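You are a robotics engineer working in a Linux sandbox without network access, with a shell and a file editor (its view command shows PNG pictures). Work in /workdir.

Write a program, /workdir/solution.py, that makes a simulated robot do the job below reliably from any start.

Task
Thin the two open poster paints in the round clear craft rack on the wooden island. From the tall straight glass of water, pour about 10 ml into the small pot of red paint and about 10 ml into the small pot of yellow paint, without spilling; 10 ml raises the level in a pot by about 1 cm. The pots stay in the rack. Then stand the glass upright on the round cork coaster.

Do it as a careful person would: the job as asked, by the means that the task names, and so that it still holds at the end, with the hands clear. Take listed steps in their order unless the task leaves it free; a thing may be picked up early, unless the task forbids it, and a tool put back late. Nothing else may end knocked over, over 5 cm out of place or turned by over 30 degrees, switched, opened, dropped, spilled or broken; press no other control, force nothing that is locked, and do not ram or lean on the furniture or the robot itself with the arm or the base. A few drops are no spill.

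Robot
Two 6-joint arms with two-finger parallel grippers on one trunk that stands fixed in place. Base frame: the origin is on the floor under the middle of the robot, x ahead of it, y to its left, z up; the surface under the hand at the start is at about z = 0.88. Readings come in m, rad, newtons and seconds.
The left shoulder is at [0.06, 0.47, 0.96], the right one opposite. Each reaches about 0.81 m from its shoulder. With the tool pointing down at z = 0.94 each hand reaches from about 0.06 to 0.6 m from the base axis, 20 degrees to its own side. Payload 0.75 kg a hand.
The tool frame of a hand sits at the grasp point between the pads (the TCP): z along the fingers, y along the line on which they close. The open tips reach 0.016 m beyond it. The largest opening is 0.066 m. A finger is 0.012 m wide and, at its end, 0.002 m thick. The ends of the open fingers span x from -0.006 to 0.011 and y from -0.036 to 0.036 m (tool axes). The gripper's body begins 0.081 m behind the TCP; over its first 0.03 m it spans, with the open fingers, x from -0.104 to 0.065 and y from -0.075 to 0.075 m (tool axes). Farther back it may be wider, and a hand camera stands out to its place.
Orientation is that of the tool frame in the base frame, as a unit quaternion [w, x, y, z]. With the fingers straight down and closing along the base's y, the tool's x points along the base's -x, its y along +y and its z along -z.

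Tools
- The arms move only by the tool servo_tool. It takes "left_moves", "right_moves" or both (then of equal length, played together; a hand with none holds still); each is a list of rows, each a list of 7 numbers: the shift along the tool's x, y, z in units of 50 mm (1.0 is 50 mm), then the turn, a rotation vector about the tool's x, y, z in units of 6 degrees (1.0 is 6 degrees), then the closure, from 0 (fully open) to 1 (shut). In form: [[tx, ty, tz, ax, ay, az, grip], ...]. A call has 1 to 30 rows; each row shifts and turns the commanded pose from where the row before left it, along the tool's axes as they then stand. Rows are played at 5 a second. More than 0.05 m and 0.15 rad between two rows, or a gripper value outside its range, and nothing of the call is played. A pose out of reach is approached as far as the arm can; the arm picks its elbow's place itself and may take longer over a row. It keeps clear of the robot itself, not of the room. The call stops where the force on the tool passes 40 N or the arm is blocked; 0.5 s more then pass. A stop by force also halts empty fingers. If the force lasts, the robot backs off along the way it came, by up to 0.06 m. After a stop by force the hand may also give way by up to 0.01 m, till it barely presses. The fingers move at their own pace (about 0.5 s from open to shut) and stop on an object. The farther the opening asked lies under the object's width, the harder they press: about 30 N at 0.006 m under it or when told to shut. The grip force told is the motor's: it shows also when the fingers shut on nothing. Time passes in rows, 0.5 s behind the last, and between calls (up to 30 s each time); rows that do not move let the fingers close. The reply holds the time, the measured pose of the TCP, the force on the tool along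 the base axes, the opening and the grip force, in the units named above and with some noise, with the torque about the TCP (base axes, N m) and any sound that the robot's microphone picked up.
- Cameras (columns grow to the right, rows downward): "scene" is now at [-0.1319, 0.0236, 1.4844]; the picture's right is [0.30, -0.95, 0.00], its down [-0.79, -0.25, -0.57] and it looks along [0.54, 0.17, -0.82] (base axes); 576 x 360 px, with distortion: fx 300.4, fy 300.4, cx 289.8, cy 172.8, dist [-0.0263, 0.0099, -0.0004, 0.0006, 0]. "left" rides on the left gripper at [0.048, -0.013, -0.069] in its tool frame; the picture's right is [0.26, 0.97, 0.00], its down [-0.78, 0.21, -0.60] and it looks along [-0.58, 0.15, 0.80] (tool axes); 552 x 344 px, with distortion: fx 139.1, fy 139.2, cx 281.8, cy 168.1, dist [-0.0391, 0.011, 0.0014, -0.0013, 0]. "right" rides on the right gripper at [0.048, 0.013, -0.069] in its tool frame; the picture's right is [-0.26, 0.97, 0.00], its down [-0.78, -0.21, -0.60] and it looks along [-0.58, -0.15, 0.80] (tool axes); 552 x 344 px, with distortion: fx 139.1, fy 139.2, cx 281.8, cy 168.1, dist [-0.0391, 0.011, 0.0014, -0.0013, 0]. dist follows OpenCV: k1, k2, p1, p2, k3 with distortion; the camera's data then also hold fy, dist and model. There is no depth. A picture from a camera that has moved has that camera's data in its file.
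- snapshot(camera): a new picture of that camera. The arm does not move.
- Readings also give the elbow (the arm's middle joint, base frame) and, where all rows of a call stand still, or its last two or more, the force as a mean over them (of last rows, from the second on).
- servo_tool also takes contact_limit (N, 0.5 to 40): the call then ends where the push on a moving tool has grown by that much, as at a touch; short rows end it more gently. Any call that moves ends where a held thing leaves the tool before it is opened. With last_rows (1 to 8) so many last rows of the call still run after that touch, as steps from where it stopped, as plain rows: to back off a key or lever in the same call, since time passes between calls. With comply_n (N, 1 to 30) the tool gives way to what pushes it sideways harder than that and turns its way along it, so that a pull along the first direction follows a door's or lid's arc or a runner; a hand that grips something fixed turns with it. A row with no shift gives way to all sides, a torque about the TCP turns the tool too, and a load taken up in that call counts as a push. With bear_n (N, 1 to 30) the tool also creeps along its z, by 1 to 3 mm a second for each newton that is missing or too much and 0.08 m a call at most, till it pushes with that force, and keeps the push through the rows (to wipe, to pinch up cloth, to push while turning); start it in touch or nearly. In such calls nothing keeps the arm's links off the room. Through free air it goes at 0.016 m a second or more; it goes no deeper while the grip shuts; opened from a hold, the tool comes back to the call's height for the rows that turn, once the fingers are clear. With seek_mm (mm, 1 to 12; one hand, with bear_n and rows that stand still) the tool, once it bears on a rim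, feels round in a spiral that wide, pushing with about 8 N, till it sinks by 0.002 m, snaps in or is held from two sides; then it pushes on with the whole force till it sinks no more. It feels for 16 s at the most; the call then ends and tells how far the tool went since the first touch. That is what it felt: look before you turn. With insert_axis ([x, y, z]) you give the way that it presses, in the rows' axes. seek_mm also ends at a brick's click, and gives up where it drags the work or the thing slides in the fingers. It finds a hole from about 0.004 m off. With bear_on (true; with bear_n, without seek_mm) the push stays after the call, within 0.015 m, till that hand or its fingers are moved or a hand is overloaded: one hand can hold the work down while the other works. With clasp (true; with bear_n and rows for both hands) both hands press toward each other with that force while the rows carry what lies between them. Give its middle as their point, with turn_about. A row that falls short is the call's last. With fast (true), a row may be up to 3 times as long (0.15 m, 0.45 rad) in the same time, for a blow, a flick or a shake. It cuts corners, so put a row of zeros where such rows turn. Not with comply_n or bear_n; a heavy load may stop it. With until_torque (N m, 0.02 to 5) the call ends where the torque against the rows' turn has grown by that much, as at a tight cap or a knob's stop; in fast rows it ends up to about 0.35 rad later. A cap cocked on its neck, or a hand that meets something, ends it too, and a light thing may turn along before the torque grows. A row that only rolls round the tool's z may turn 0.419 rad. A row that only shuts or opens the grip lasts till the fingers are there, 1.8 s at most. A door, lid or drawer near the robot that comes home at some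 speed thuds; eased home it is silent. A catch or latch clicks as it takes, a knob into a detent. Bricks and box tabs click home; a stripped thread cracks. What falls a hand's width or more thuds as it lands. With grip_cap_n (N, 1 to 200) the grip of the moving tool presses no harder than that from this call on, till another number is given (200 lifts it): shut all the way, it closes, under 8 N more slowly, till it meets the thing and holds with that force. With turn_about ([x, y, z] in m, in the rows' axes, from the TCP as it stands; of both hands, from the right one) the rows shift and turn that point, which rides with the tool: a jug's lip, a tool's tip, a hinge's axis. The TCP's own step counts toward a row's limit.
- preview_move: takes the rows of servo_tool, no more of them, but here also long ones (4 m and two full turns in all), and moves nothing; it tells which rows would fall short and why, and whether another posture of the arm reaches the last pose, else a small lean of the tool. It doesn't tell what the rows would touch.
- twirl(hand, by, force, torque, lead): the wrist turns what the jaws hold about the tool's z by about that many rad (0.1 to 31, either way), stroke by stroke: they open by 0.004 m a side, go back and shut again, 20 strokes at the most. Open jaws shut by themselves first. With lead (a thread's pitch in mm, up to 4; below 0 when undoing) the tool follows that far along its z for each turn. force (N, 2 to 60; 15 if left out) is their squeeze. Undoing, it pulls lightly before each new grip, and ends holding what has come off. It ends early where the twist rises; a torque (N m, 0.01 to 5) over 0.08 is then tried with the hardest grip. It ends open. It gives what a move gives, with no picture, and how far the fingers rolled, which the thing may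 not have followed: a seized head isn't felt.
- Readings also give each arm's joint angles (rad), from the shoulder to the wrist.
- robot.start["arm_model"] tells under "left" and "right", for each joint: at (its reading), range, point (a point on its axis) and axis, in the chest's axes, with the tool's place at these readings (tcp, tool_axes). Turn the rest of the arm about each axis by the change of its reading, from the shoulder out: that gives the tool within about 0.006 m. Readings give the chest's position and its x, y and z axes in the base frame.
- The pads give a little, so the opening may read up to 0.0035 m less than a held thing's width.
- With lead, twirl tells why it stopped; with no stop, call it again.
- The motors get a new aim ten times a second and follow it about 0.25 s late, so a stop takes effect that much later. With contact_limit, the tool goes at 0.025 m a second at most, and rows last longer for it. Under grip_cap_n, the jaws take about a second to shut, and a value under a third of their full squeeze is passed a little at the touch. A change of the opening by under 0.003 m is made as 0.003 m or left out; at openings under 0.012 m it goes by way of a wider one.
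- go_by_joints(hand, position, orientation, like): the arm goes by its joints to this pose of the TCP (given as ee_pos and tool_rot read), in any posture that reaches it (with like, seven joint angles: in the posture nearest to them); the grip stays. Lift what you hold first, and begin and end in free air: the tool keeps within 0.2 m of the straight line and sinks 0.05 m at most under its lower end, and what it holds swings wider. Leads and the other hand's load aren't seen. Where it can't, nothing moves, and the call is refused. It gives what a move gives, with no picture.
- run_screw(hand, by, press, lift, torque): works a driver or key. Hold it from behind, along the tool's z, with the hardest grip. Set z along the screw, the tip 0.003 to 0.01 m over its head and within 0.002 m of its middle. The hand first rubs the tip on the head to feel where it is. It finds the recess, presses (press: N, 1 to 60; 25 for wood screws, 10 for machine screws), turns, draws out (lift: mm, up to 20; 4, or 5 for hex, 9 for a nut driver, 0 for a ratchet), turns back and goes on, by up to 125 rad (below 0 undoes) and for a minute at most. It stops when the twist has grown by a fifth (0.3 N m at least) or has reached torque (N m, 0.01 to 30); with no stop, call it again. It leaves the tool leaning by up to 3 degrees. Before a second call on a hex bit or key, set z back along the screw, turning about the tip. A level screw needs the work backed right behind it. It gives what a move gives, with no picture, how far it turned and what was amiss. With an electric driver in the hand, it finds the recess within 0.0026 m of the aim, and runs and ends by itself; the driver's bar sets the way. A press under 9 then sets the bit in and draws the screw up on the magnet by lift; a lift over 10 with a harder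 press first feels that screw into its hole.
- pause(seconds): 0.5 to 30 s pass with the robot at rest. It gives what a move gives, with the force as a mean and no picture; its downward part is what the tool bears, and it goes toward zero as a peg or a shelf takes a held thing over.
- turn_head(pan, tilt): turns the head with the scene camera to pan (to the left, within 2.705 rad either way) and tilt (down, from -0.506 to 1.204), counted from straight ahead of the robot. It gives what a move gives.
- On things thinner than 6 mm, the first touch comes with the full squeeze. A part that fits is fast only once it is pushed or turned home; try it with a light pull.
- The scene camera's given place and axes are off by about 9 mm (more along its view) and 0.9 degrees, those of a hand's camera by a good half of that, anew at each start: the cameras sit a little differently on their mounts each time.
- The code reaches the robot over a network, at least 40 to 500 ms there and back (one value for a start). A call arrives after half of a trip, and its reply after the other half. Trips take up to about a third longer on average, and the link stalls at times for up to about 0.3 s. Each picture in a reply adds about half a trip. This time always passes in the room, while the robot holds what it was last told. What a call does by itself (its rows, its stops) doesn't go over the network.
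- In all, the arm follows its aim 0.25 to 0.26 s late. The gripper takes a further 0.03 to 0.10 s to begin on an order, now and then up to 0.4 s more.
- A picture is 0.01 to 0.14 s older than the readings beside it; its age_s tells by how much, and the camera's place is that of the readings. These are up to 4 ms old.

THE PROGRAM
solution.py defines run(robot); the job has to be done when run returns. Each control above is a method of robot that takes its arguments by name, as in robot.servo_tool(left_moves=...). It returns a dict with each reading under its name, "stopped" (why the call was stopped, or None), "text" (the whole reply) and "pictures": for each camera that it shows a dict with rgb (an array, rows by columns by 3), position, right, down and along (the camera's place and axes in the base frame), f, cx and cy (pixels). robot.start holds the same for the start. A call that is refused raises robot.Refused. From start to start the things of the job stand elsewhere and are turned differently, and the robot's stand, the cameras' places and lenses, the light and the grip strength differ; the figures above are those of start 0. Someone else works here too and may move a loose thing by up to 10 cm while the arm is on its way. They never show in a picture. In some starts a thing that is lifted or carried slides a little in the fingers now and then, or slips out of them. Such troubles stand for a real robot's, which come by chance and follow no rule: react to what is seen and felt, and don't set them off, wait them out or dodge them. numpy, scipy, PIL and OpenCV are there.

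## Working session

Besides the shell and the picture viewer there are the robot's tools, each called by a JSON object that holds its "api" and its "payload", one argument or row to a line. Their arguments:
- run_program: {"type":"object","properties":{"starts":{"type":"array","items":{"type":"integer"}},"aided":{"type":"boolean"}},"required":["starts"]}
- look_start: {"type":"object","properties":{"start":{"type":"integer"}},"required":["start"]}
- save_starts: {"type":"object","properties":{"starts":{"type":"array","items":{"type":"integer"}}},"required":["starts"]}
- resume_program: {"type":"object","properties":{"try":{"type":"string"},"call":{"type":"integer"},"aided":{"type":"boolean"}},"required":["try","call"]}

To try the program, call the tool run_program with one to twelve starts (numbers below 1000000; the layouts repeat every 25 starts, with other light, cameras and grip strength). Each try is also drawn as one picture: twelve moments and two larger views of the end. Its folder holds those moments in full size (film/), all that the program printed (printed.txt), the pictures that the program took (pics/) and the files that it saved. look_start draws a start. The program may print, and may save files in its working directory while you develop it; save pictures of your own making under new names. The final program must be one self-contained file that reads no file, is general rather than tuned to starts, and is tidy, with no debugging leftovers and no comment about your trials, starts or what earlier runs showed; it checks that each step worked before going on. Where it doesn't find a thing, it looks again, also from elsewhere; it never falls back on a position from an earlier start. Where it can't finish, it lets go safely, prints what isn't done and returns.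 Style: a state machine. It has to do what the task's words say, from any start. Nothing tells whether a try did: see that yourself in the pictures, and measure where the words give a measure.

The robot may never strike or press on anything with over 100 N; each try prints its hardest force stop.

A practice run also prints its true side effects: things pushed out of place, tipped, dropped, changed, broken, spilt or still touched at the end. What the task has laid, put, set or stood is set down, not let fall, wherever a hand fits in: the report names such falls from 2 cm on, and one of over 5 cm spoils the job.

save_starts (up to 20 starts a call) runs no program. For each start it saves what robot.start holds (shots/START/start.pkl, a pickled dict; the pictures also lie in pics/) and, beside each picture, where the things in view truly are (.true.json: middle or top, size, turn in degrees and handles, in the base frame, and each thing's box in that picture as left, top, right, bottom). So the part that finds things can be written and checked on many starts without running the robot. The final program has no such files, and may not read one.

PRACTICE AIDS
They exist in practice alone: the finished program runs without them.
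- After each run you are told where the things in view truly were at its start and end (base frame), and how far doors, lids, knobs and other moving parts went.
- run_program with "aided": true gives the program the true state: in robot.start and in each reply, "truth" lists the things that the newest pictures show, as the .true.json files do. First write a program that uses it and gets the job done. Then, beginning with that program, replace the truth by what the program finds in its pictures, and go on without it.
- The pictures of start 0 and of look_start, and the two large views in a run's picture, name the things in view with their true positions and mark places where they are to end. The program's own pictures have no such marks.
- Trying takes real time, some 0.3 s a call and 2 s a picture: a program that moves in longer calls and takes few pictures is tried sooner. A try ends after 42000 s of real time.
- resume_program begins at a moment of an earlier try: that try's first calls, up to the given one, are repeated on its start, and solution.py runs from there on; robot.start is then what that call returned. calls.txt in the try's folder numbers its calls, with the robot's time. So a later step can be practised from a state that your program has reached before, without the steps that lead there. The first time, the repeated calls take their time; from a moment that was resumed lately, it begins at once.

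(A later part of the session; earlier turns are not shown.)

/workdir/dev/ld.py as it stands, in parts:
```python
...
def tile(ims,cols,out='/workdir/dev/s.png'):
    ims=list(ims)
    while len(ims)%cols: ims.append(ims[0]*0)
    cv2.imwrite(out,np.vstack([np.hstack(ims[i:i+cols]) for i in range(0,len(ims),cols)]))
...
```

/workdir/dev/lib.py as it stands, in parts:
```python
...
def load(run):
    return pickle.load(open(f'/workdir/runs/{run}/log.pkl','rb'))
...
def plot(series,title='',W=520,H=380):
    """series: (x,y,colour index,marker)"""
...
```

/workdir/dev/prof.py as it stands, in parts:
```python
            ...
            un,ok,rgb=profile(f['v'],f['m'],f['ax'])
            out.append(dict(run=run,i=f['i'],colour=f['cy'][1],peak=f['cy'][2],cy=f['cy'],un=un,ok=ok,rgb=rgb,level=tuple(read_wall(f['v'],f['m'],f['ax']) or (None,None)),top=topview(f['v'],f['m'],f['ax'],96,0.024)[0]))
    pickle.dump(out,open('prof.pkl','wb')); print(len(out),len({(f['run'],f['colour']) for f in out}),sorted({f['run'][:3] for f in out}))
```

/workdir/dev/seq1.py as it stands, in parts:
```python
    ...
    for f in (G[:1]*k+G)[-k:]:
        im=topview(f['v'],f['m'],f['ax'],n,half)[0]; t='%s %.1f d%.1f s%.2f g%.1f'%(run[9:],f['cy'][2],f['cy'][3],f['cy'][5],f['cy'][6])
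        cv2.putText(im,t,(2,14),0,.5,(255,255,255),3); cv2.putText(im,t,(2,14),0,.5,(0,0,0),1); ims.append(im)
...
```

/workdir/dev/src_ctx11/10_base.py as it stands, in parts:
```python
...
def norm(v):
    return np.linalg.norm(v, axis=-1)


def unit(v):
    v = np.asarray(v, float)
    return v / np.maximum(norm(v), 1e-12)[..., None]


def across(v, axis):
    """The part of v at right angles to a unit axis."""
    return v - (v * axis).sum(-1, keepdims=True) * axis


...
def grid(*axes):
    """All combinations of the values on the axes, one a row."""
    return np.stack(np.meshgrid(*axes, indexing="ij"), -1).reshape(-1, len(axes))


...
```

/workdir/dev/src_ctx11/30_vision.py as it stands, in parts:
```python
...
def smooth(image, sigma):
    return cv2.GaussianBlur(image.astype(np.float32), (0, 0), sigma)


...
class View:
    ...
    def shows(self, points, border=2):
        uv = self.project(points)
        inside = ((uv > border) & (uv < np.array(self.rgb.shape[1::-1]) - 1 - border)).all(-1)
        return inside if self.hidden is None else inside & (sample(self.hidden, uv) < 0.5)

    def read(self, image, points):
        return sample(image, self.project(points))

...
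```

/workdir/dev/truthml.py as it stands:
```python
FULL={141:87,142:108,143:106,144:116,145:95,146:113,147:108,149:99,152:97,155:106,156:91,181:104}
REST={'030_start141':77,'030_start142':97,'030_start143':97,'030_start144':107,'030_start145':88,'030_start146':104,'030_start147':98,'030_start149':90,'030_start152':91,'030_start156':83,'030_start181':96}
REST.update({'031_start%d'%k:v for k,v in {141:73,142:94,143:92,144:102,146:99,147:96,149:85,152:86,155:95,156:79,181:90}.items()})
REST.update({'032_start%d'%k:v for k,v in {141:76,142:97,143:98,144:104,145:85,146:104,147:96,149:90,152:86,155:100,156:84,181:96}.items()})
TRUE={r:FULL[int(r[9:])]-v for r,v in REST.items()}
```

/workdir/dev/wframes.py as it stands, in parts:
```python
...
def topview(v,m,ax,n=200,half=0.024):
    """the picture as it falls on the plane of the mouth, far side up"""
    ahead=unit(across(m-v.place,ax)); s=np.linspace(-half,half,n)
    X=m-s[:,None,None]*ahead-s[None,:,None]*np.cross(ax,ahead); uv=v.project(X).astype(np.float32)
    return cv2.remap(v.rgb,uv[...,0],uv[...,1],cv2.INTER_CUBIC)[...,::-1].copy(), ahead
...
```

```bash
cd /workdir/dev; cat > reg.py <<'E'
__name__="lib"; exec(open("/workdir/dev/gtest.py").read()); exec(open('truthml.py').read())
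DEP=np.arange(0.0,26,0.25)
P=pickle.load(open('prof.pkl','rb')); S={}
for f in P: S.setdefault((f['run'],f['colour']),[]).append(f)
def lum(f): return np.percentile(np.log(f['rgb'][f['ok']].sum(2)+40),30,axis=0)
def deep(f,a=17,b=23):
    c=np.median(f['rgb'][f['ok']][:,(DEP>=a)&(DEP<=b)].reshape(-1,3),0); return c
for k,G in S.items():
    c0=deep(G[0])
    for f in G:
        c=deep(f); f['dl']=np.log((c.max()+10)/(c0.max()+10)); f['sat']=(1-c.min()/c.max())/(1-c0.min()/c0.max())
        L=lum(f); f['slope']=L[(DEP>=16)&(DEP<=20)].mean()-L[(DEP>=9)&(DEP<=11)].mean()
        g=np.log(f['rgb'][f['ok']].sum(2)+40); f['slope']=np.median(g[:,(DEP>=17)&(DEP<=21)])-np.median(g[:,(DEP>=10.5)&(DEP<=12)])
if sys.argv[0].endswith('reg.py'):
    ims=[]
    W=[f for f in P if f['cy'][6]>3.5]
    for x,y in (('dl','sat'),('dl','slope')):
        ims.append(plot([([f[x] for f in W if f['colour']==c],[f[y] for f in W if f['colour']==c],k,'+') for c,k in(('red',0),('yellow',3))],x+' '+y,700,480))
    for c in('red','yellow'):
        ims.append(plot([(DEP,lum(G[-1])-lum(G[0])[70:90].mean(),0 if G[-1]['sat']<0.7 else 1 if G[-1]['dl']<-0.12 else 2,'-') for k,G in S.items() if k[1]==c and k[0] in TRUE]+[(DEP,lum(G[0])-lum(G[0])[70:90].mean(),7,'-') for k,G in S.items() if k[1]==c and k[0] in TRUE],c,700,480))
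    tile(ims,2)
E
python reg.py
```

```text
(no output)
```

View /workdir/dev/s.png

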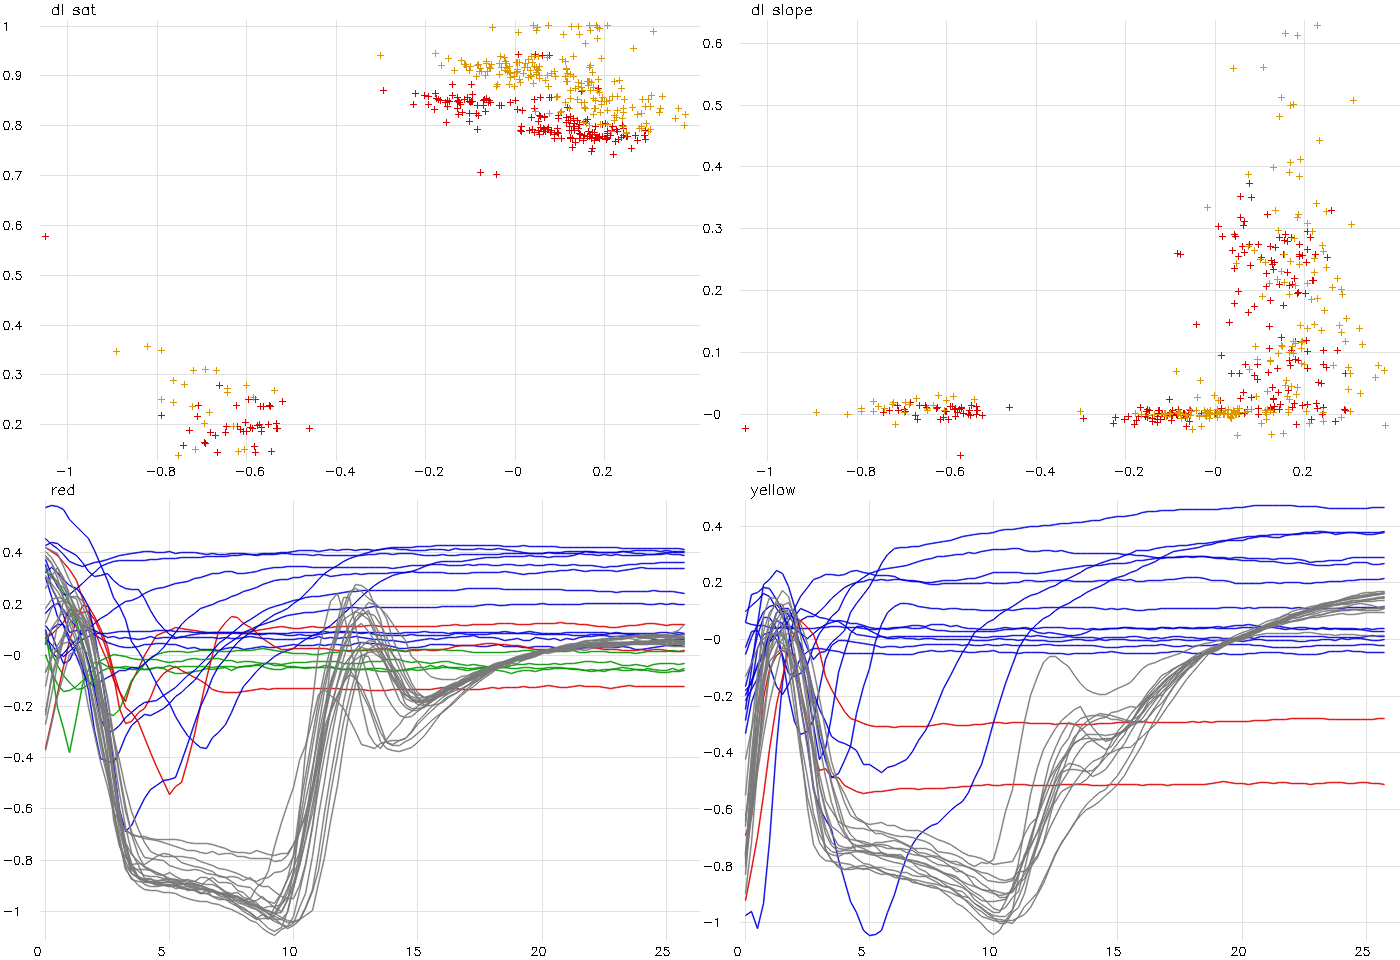

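```bash
cd /workdir/dev; python - <<'E'
s=open('prof.py').read()
s=s.replace("out.append(dict(run=run,","ahead=unit(across(f['m']-f['v'].place,f['ax'])); X=f['m']+XY[:,:1]*ahead+XY[:,1:]*np.cross(f['ax'],ahead)\n            surf=np.stack([f['v'].read(smooth(f['v'].rgb[...,c].astype(np.float32),1.0),X) for c in range(3)],-1)\n            out.append(dict(surf=surf,sok=f['v'].shows(X),run=run,")
s=s.replace("DEP=","XY=grid(*[np.arange(-0.015,0.0151,0.001)]*2)\nDEP=",1)
open('prof.py','w').write(s)
E
python prof.py; cat > reg2.py <<'E'
exec(open('reg.py').read())
XY=grid(*[np.arange(-15,15.1,1)]*2)
IN=(norm(XY)<12.5)&(XY[:,0]<6)
for k,G in S.items():
    for f in G:
        s=f['surf'][IN&f['sok']]; g=np.log(s.sum(1)+40); a,b,c=np.percentile(g,[4,50,85]); f['rough']=b-a; f['rough2']=c-a; f['c']=np.median(s,0)
        c,c0=f['c'],G[0]['c']; f['dl']=np.log((c.sum()+40)/(c0.sum()+40)); f['veil']=c.min()/c.max()-c0.min()/c0.max()
W=[f for f in P if f['cy'][6]>4.5 and f['sat']>0.6]
if sys.argv[0].endswith('reg2.py'):
    ims=[]
    for x,y in (('dl','rough'),('dl','veil'),('veil','rough'),('dl','rough2')):
        ims.append(plot([([f[x] for f in W if f['colour']==c],[min(f[y],0.3) for f in W if f['colour']==c],k,'+') for c,k in(('red',0),('yellow',3))],x+' '+y,700,480))
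    tile(ims,2)
E
python reg2.py
```

```text
1030 121 ['024', '026', '027', '028', '030', '031', '032']
```

View /workdir/dev/s.png

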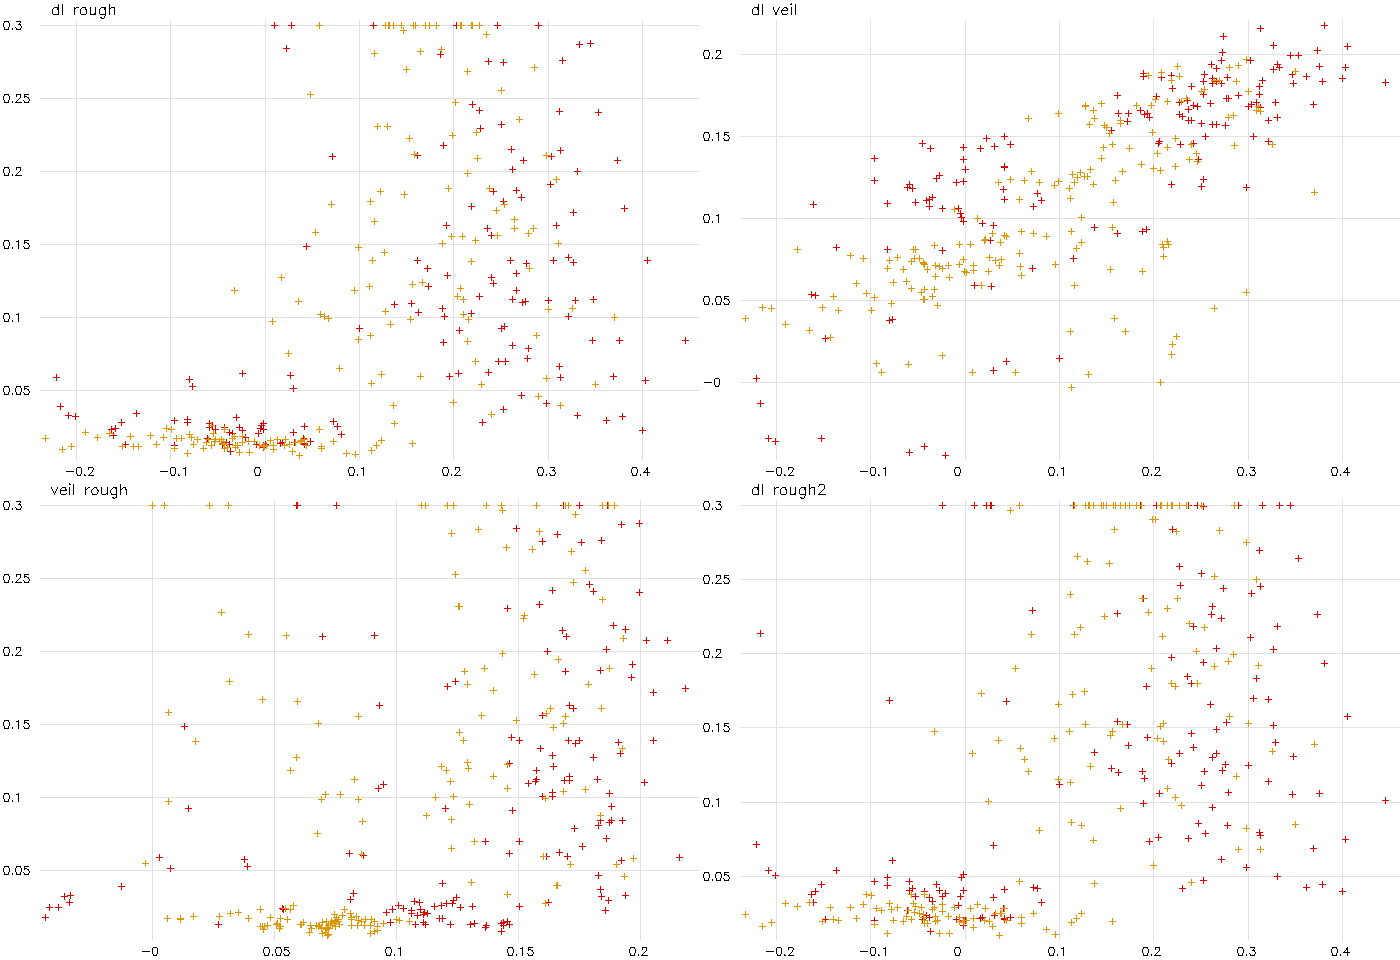

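```bash
cd /workdir/dev; cat > reg3.py <<'E'
exec(open('reg2.py').read())
for f in P: f['score']=f['dl']+2*f['rough']
W=sorted([f for f in W if 0.07<f['score']<0.36],key=lambda f:f['score']); print(len(W))
ims=[]
for f in W[:112]:
    im=f['top'].copy(); cv2.putText(im,'%.2f'%f['score'],(2,12),0,.45,(255,255,255),1); ims.append(im)
tile(ims,14)
E
python reg3.py
```

```text
55
```

View /workdir/dev/s.png

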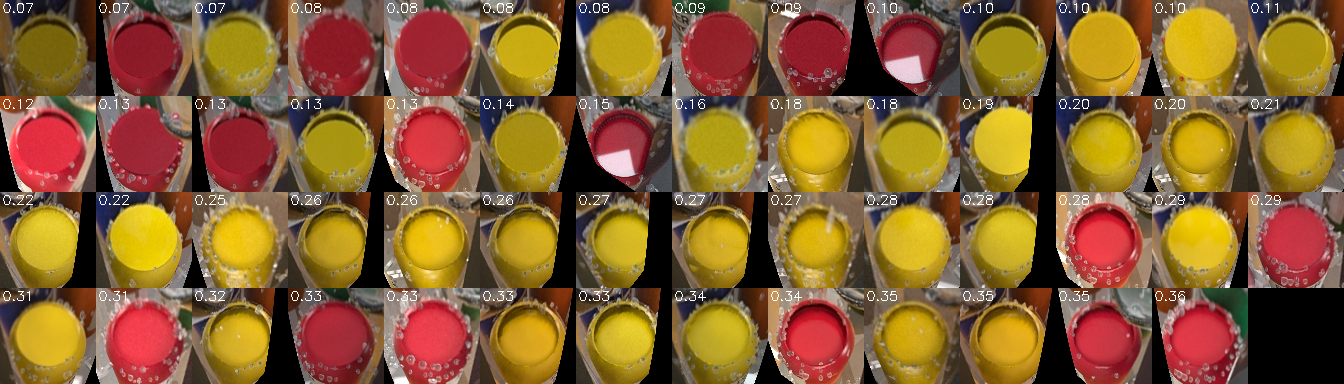

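```bash
cd /workdir/dev; cat > mkseq.py <<'E'
exec(open('reg2.py').read())
OVER={'031_start%d'%k for k in (141,142,143,144,145,146)}
out=[]
for (run,colour),G in S.items():
    if run[:3]<'026': continue
    L=load(run); last={}; prev=cur=None
    for i,e in enumerate(L,1):
        if e[0]=='note' and e[1][0]=='STATE': prev,cur=cur,e[1][1]
        last[i]=prev
    steps=[]
    for f in G:
        d,s=f['level']
        if s is None: d,s=f['cy'][3]*1e-3 or None,f['cy'][5]+G[0]['level'][1]
        steps.append(dict(peak=f['peak'],gush=last[f['i']]=='pour',d=None if d is None else d*1e3,s=s-G[0]['level'][1],grey=f['sat']<0.6,score=f['dl']+2*f['rough'],neck=f['un']*1e3,est=f['cy'][6],i=f['i'],top=f['top'],dl=f['dl'],rough=f['rough']))
    out.append(dict(run=run,colour=colour,steps=steps,T=None if run in OVER else TRUE.get(run)))
pickle.dump(out,open('seq2.pkl','wb')); print(len(out),sum(s['T'] is not None for s in out))
g=[t for s in out for t in s['steps'] if t['grey']]; print('grey',len(g),np.percentile([t['score'] for t in g],[0,25,50,75,90,100]).round(2))
for s in sorted([s for s in out if s['T']],key=lambda s:(s['steps'][-1]['grey'],s['steps'][-1]['score']>0.18,s['T'])):
    t=s['steps'][-1]; print(s['run'][:3],s['run'][9:],s['colour'][0],'grey' if t['grey'] else 'clear' if t['score']>0.18 else 'opaq','T',s['T'],'dry %.1f'%s['steps'][0]['d'],'d %.1f s %.2f'%(t['d'] or 0,t['s']))
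E
python mkseq.py
```

```text
104 29
grey 68 [-0.6 -0.2 -0.   0.1  0.1  0.7]
030 145 r opaq T 7 dry 9.1 d 0.0 s 1.05
030 156 r opaq T 8 dry 9.7 d 3.5 s 0.80
030 181 r opaq T 8 dry 10.0 d 0.0 s 1.04
032 143 y opaq T 8 dry 12.0 d 4.3 s 0.35
032 181 y opaq T 8 dry 11.2 d 3.5 s 0.47
030 143 r opaq T 9 dry 10.4 d 0.0 s 0.80
030 144 r opaq T 9 dry 10.6 d 0.0 s 0.88
032 149 r opaq T 9 dry 9.9 d 0.0 s 0.99
031 152 y opaq T 11 dry 11.6 d 4.1 s 0.92
032 142 r opaq T 11 dry 10.3 d 0.0 s 0.99
031 147 y opaq T 12 dry 11.4 d 0.0 s 0.87
031 149 y opaq T 14 dry 10.3 d 0.0 s 0.82
031 181 y opaq T 14 dry 10.9 d 0.0 s 0.97
032 155 y clear T 6 dry 11.8 d 6.0 s -0.05
032 156 y clear T 7 dry 11.6 d 7.1 s 0.43
030 149 r clear T 9 dry 10.1 d 7.4 s 0.52
032 146 r clear T 9 dry 10.1 d 4.0 s 0.34
030 147 r clear T 10 dry 10.8 d 3.5 s 0.65
030 142 r clear T 11 dry 10.1 d 4.1 s 1.11
031 155 y clear T 11 dry 12.0 d 4.1 s 0.91
032 141 r clear T 11 dry 10.9 d 4.0 s 0.73
032 152 r clear T 11 dry 10.1 d 4.8 s 0.93
031 156 y clear T 12 dry 11.2 d 14.2 s 1.07
032 144 y clear T 12 dry 10.9 d 2.9 s 0.91
032 147 r clear T 12 dry 10.5 d 0.0 s 1.38
030 152 r grey T 6 dry 10.0 d 5.8 s 0.46
030 146 r grey T 9 dry 10.0 d 4.3 s 0.82
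032 145 y grey T 10 dry 11.8 d 0.0 s 0.59
030 141 r grey T 10 dry 11.0 d 3.6 s 0.84
```

```bash
cd /workdir/dev; cat > em.py <<'E'
import numpy as np,pickle,sys
from scipy.optimize import minimize
SEQ=pickle.load(open('seq2.pkl','rb'))
def bell(x,w): return np.exp(-0.5*(x/w)**2)/(2.5066*w)
def sig(x): return 1/(1+np.exp(-np.clip(x,-30,30)))
P0=dict(ml=1.02,k=0.5,no=9.5,wo=0.6,nc=11.5,wc=0.6,bo=0.0,bc=0.0,floor=3.7,so=0.6,sc=0.7,sd=0.3,film=0.5,q0=0.08,q1=0.6,qa=6.3,qo=0.1,fm=5.3,fs=1.3,
        u0=5.3,u1=9.0,top=0.95,topg=0.7,c0=5.5,cs=0.17,w0=0.08,w1=0.18,w1c=0.18,ml2=1.0)
def obs(p,a,dry,d,s,clear,grey):
    """d is nan for no edge; all arrays broadcast"""
    u=a+p['k']*(10.8-dry); r=dry-a/p['ml']
    none=0.004+0.9*sig((u-np.where(clear,p['nc'],p['no']))/np.abs(np.where(clear,p['wc'],p['wo'])))
    wet=np.minimum(a/0.3,1)
    edge=np.maximum(r-p['film']*wet*np.exp(-a/2)+np.where(clear,p['bc']*np.minimum(a/6,1),p['bo']*wet),p['floor'])
    true=bell(d-edge,np.abs(p['sd']+wet*(np.where(clear,p['sc'],p['so'])-p['sd'])))
    false=bell(d-np.maximum(p['fm'],r+2),abs(p['fs']))
    q=np.clip(np.where(clear|grey,p['q0']+(p['q1']-p['q0'])*sig((a-p['qa'])/0.7),p['qo']),0.01,0.99)
    f=np.where(np.isnan(d),none,(1-none)*((1-q)*true+q*false+0.002))
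    e=np.where(clear,p['cs']*np.maximum(u-p['c0'],0),np.where(grey,p['topg'],p['top'])*np.clip((u-p['u0'])/(p['u1']-p['u0']),0,1))
    w=np.abs(p['w0']+(np.where(clear,p['w1c'],p['w1'])-p['w0'])*np.clip((u-3)/3,0,1))
    return f*(bell(s-e,w)+0.02)
G=dict(gush=2.6,gs=0.18,ex=1.7,tpm=0.125,pn=0.2,gn=0.26,on=0.07,dn=0.3)
def filt(p,q,seq,N,rng,useT=True,g=G):
    n=lambda w:w*rng.normal(size=N)
    onset=75+n(3.5); gush=g['gush']*np.exp(n(g['gs'])); a=np.zeros(N); dry=seq['steps'][0]['d']+n(g['dn']); H=[]; ll=0; est=[]
    for k,t in enumerate(seq['steps']):
        if k and t['gush']:
            onset=onset+n(np.where(rng.random(N)<0.04,1.2,g['on']))
            a=a+gush*(np.maximum(t['peak']+n(g['pn'])-onset-g['tpm']*a,0)/3)**g['ex']*np.exp(n(g['gn'])); a=np.minimum(a,14)
        elif k: onset=onset+n(1.5)
        clear=(t['score']>0.18 or t['est']<1.5) and not t['grey']
        w=obs(p,a,dry,np.nan if t['d'] is None else t['d'],t['s'],np.array(clear),np.array(t['grey'])) if k else np.ones(N)
        est.append((w@a/w.sum(),np.sqrt(max(w@a**2/w.sum()-(w@a/w.sum())**2,0))))
        if useT and seq['T'] and k==len(seq['steps'])-1: w=w*(bell(a-seq['T'],0.5)+0.002)
        ll+=np.log(w.mean()); i=np.searchsorted(np.cumsum(w)/w.sum(),(np.arange(N)+0.5)/N).clip(0,N-1)
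        H=[h[i] for h in H]+[a[i]]; onset,gush,a,dry=onset[i],gush[i],a[i],dry[i]
    return ll,np.array(H),dry,est
def collect(p,N=6000,M=12,seed=0,g=G):
    rng=np.random.default_rng(seed); rows=[]; LL=0
    for j,seq in enumerate(SEQ):
        ll,H,dry,_=filt(p,None,seq,N,rng,g=g); LL+=ll; pick=rng.choice(N,M)
        for k,t in enumerate(seq['steps']):
            if k: rows+=[(H[k,m],dry[m],np.nan if t['d'] is None else t['d'],t['s'],(t['score']>0.18 or t['est']<1.5) and not t['grey'],t['grey'],j,k) for m in pick]
    return LL,np.array(rows,float)
def report(p,g=G):
    rng=np.random.default_rng(1); R=[]
    for seq in SEQ:
        if seq['T']:
            e=filt(p,None,seq,20000,rng,False,g)[3][-1]; R.append((seq['T'],e[0],e[1],seq['steps'][-1]['est'],seq['colour']=='red'))
    R=np.array(R); e=R[:,0]-R[:,1]; o=R[:,0]-R[:,3]
    print('new bias %.2f sd %.2f (own sd %.2f) red %.2f yellow %.2f | old bias %.2f sd %.2f'%(e.mean(),e.std(),R[:,2].mean(),e[R[:,4]>0].mean(),e[R[:,4]==0].mean(),o.mean(),o.std())); return R
if __name__=='__main__':
    p=dict(P0); keys=[k for k in p if k!='ml2']
    for it in range(14):
        LL,D=collect(p,seed=it)
        A=(D[:,0],D[:,1],D[:,2],D[:,3],D[:,4]>0,D[:,5]>0)
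        x0=np.array([p[k] for k in keys]); sc=np.maximum(np.abs(x0)*0.1,0.05)
        res=minimize(lambda x:-np.log(obs(dict(zip(keys,x0+x*sc)),*A)).sum()/12,np.zeros(len(keys)),method='L-BFGS-B',options=dict(maxiter=15))
        p.update(zip(keys,x0+res.x*sc)); print(it,round(LL,1),flush=True)
    print({k:round(float(v),2) for k,v in p.items()}); report(p); pickle.dump((p,D),open('em.pkl','wb'))
E
time python em.py
```

```text
0 -504.5
1 -381.8
2 -354.6
3 -341.1
4 -334.9
5 -331.7
6 -324.5
7 -319.0
8 -319.7
9 -318.3
10 -320.7
11 -314.1
12 -320.6
13 -316.8
{'ml': 0.98, 'k': 1.27, 'no': 9.26, 'wo': 0.37, 'nc': 12.26, 'wc': 0.43, 'bo': -0.23, 'bc': 0.37, 'floor': 3.47, 'so': 0.53, 'sc': 0.57, 'sd': 0.11, 'film': 0.34, 'q0': -0.14, 'q1': 0.86, 'qa': 6.19, 'qo': -0.07, 'fm': 4.52, 'fs': 0.89, 'u0': 4.72, 'u1': 10.0, 'top': 0.96, 'topg': 0.78, 'c0': 6.27, 'cs': 0.19, 'w0': 0.06, 'w1': 0.14, 'w1c': 0.09, 'ml2': 1.0}
new bias 0.30 sd 1.35 (own sd 0.67) red 0.16 yellow 0.50 | old bias 0.89 sd 1.75
real	0m13.414s
user	0m17.492s
sys	0m0.151s
```

```bash
cd /workdir/dev; cat > emv.py <<'E'
__name__="lib"; exec(open("/workdir/dev/gtest.py").read())
import em
p,D=pickle.load(open('em.pkl','rb')); R=em.report(p)
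for seq,r in zip([s for s in em.SEQ if s['T']],R):
    t=seq['steps'][-1]
    if abs(r[0]-r[1])>1.2: print(seq['run'],seq['colour'],'T',r[0],'est %.1f +-%.1f'%(r[1],r[2]),' '.join('%.1f>%.1f/%.1f%s'%(t['peak'],t['d'] or 0,t['s'],'g' if t['grey'] else 'c' if t['score']>0.18 else 'o') for t in seq['steps'][2:]))
D=D[::12]; r=D[:,1]-D[:,0]/p['ml']; ims=[]
hasT=np.array([em.SEQ[int(j)]['T'] is not None and k==len(em.SEQ[int(j)]['steps'])-1 for j,k in D[:,6:8]])
groups=[(D[:,4]>0,2),((D[:,4]==0)&(D[:,5]==0),0),(D[:,5]>0,1)]
ims.append(plot([(r[m],np.nan_to_num(D[m,2]),c,'+') for m,c in groups]+[(r[hasT],np.nan_to_num(D[hasT,2]),6,'^')],'depth vs remaining',700,520))
ims.append(plot([(r[m],D[m,3],c,'+') for m,c in groups]+[(r[hasT],D[hasT,3],6,'^')],'shade vs remaining',700,520))
tile(ims,2)
E
python emv.py
```

```text
new bias 0.30 sd 1.35 (own sd 0.67) red 0.16 yellow 0.50 | old bias 0.89 sd 1.75
030_start145 red T 7.0 est 8.4 +-0.9 74.9>9.2/-0.0c 77.1>7.7/0.0c 78.0>3.0/0.7o 77.4>0.0/1.0o
030_start149 red T 9.0 est 7.5 +-1.0 74.3>9.1/0.1c 75.0>9.4/0.1c 76.1>8.2/0.1c 76.7>6.3/-0.0c 76.6>7.2/0.3c 76.6>7.2/0.4c 77.0>7.4/0.5c
030_start152 red T 6.0 est 7.4 +-0.6 74.9>10.2/-0.1c 77.1>9.9/0.0c 79.3>6.0/0.1g 78.9>6.3/0.5g 79.0>5.8/0.5g
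031_start149 yellow T 14.0 est 10.5 +-0.9 74.9>9.1/-0.0c 76.1>9.5/-0.0c 77.0>8.5/-0.0c 77.5>6.8/-0.1c 77.9>4.6/0.1c 78.2>4.9/0.6c 78.4>0.0/0.8o
031_start152 yellow T 11.0 est 9.7 +-0.6 74.9>11.3/0.1c 77.1>11.7/0.0c 79.3>9.1/0.0c 79.6>7.4/0.1o 79.6>5.4/0.0o 80.0>4.8/0.1o 79.8>3.7/0.4o 80.3>4.1/0.9o
031_start155 yellow T 11.0 est 12.6 +-0.5 74.9>10.7/0.1c 76.1>11.0/0.1c 76.8>8.6/0.0c 77.2>6.3/-0.1c 77.5>5.1/0.0c 77.2>4.7/0.3c 77.8>4.1/0.9c
031_start181 yellow T 14.0 est 10.1 +-1.0 74.9>11.0/-0.1c 77.1>6.6/0.0c 77.1>3.1/0.5c 76.9>4.9/0.3c 76.2>4.2/0.0c 76.9>4.0/0.2c 77.6>3.9/0.4c 78.3>4.1/0.1c 79.0>2.4/0.7o 79.1>0.0/1.0o
032_start142 red T 11.0 est 9.5 +-0.9 74.4>10.3/-0.1c 76.6>8.9/-0.0c 77.6>6.8/-0.1o 77.7>4.9/0.0o 78.0>3.1/0.5o 78.3>0.0/1.0o
032_start146 red T 9.0 est 6.9 +-0.5 74.9>10.0/0.0c 77.1>8.5/-0.0c 77.7>4.7/0.0c 77.3>4.0/0.3c
032_start156 yellow T 7.0 est 9.0 +-0.9 74.9>11.5/0.1c 77.1>10.3/0.0c 78.3>8.5/0.0c 78.1>8.7/0.1c 79.0>6.5/0.0c 78.6>6.2/0.0c 79.4>7.1/0.4c
```

View /workdir/dev/s.png

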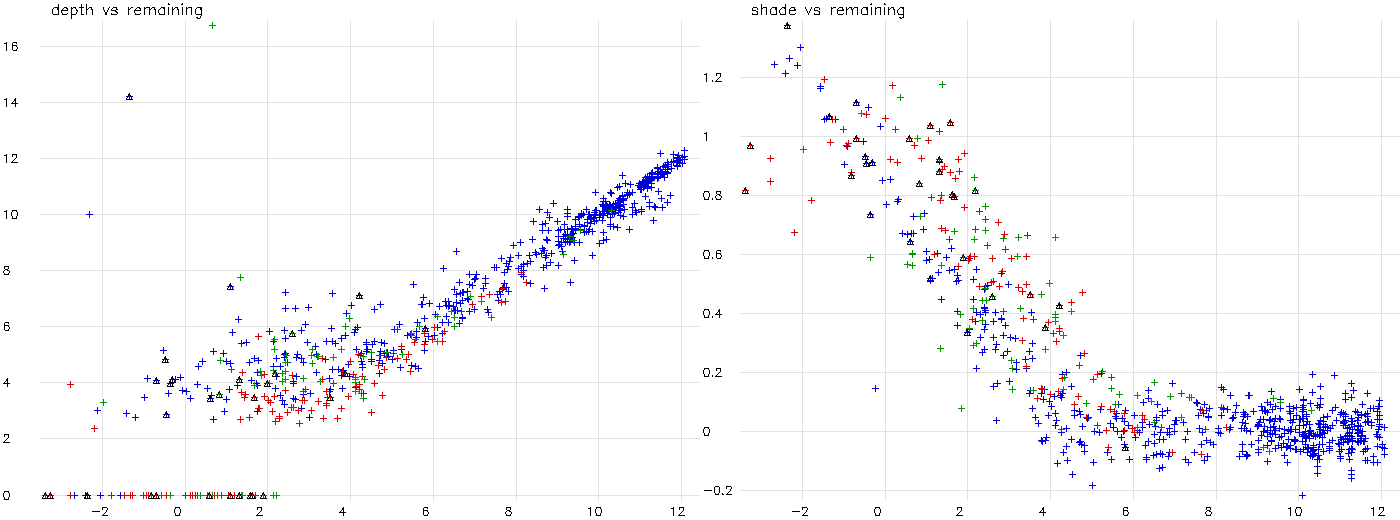

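```bash
cd /workdir/dev; cat > sq2.py <<'E'
__name__="lib"; exec(open("/workdir/dev/gtest.py").read())
n=int(sys.argv[1]); ims=[]
for item in sys.argv[3:]:
    run,c=item.split(':'); G=[f for f in wet(run) if f['kind']=='gauge' and f['cy'] and f['cy'][1][0]==c]; G=G[:1]+G[1:][-(int(sys.argv[2])-1):]
    for f in G:
        im=topview(f['v'],f['m'],f['ax'],n,0.024)[0]; t='%.1f d%.1f s%.2f'%(f['cy'][2],f['cy'][3],f['cy'][5])
        cv2.putText(im,t,(2,12),0,.42,(255,255,255),3); cv2.putText(im,t,(2,12),0,.42,(0,0,0),1); ims.append(im)
    ims+=[ims[-1]*0]*(-len(ims)%int(sys.argv[2]))
tile(ims,int(sys.argv[2]))
E
python sq2.py 150 10 031_start181:y 031_start149:y 028_start141:r 028_start141:y 031_start141:y 031_start142:y
```

```text
(no output)
```

View /workdir/dev/s.png

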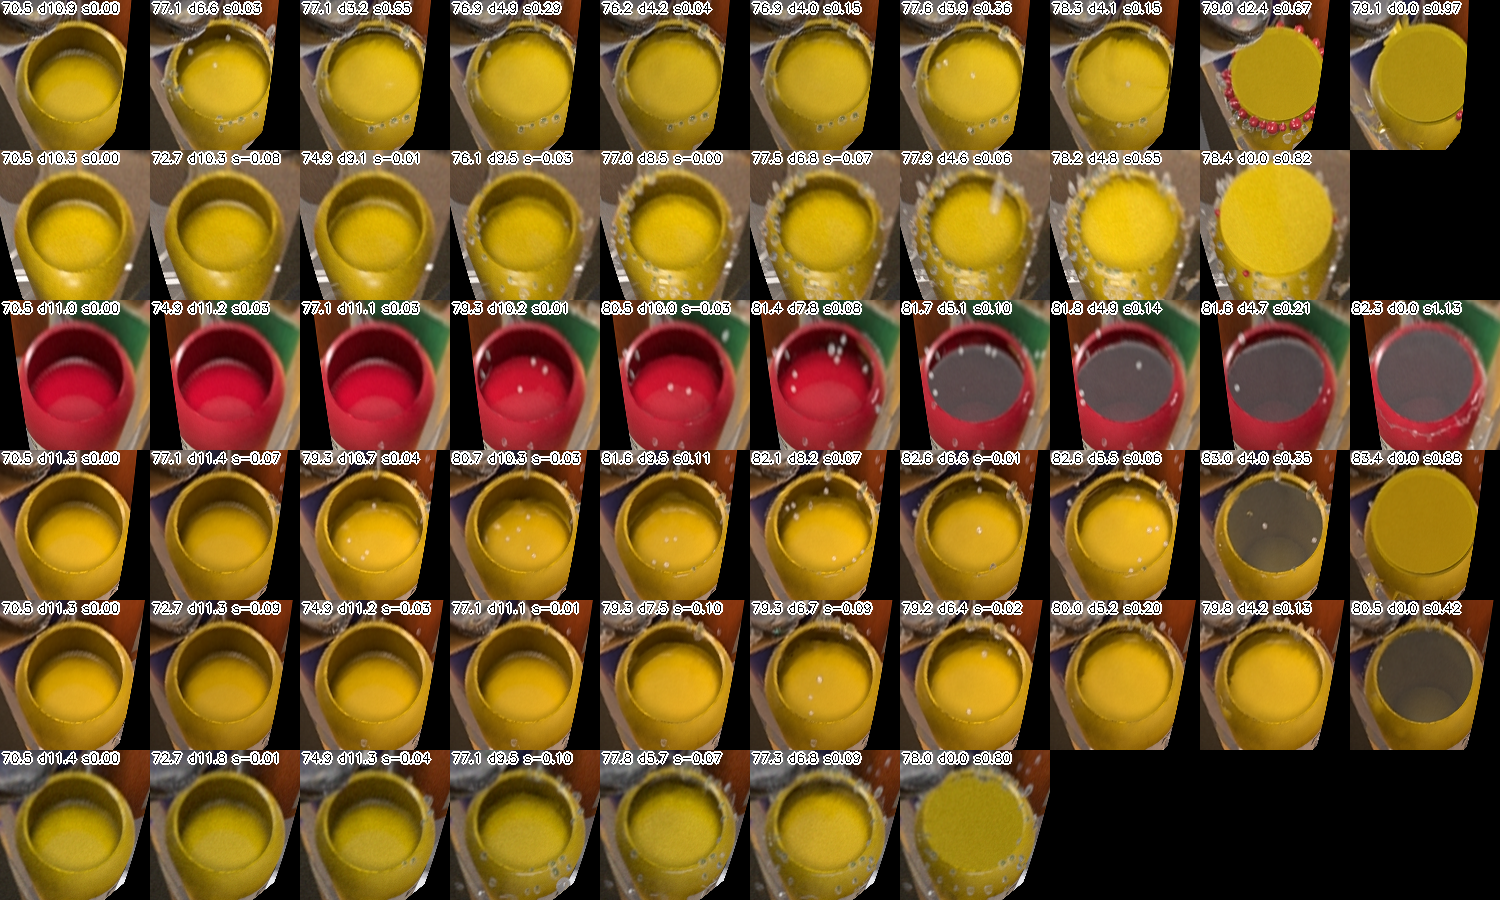

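```bash
cd /workdir/dev; cat > dk.py <<'E'
exec(open('reg2.py').read())
import em
p,D=pickle.load(open('em.pkl','rb'))
A={}
for j,seq in enumerate(em.SEQ):
    m=D[:,6]==j
    for k,t in enumerate(seq['steps']):
        A[seq['run'],t['i']]=(D[m&(D[:,7]==k),0].mean() if k else 0,seq['T'] if k==len(seq['steps'])-1 else None,'g' if t['grey'] else 'c' if t['score']>0.18 or t['est']<1.5 else 'o')
F=[f for f in P if (f['run'],f['i']) in A and f['ok'].sum()>6]
for f in F:
    f['a'],f['T'],f['reg']=A[f['run'],f['i']]; f['L']=lum(f); f['L']=f['L']-f['L'][(DEP>=19)&(DEP<=25)].mean()
if sys.argv[0].endswith('dk.py'):
    ims=[]
    for c in('red','yellow'):
        ims.append(plot([(DEP,np.median([f['L'] for f in F if f['colour']==c and f['reg']=='c' and abs(f['a']-a)<0.6],0),k,'-') for k,a in enumerate((0,1.5,3,4.5,6,7.5,9,10.5,12)) if any(f['colour']==c and f['reg']=='c' and abs(f['a']-a)<0.6 for f in F)],c+' clear, 0..12 ml',700,420))
    for lo,hi in ((3,16),(7,16)):
        dk=lambda f:-f['L'][(DEP>=lo)&(DEP<=hi)].mean()
        G=[f for f in F if f['reg']=='c']
        ims.append(plot([([f['a'] for f in G if f['colour']==c],[dk(f) for f in G if f['colour']==c],k,'+') for c,k in(('red',0),('yellow',3))]+[([f['T'] for f in G if f['T'] and f['colour']==c],[dk(f) for f in G if f['T'] and f['colour']==c],k,'^') for c,k in(('red',2),('yellow',1))],'dark %d..%d'%(lo,hi),700,420))
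    tile(ims,2)
    for run in('031_start181','031_start149','031_start141','032_start146','032_start156'): print(run,' '.join('%s%.2f/%.2f'%(f['reg'],-f['L'][(DEP>=3)&(DEP<=16)].mean(),-f['L'][(DEP>=7)&(DEP<=16)].mean()) for f in F if f['run']==run))
E
python dk.py
```

```text
031_start181 c0.70/0.65 c0.71/0.67 c0.70/0.66 c0.59/0.35 c0.37/0.19 c0.34/0.17 c0.32/0.13 c0.29/0.11 c0.34/0.15 c0.35/0.14 o-0.01/-0.00 o-0.01/-0.00
031_start149 c0.50/0.42 c0.50/0.42 c0.46/0.36 c0.50/0.42 c0.45/0.34 c0.39/0.23 c0.24/0.08 c0.08/0.02 o0.00/0.01
031_start141 c0.71/0.67 c0.75/0.72 c0.74/0.72 c0.72/0.69 c0.65/0.46 c0.60/0.37 c0.58/0.36 c0.36/0.16 c0.36/0.14 g0.01/0.01
032_start146 c0.58/0.44 c0.58/0.44 c0.72/0.62 c0.71/0.54 c0.56/0.31 c0.36/0.14
032_start156 c0.72/0.71 c0.70/0.70 c0.71/0.70 c0.72/0.67 c0.68/0.58 c0.65/0.56 c0.54/0.37 c0.49/0.30 c0.42/0.27
```

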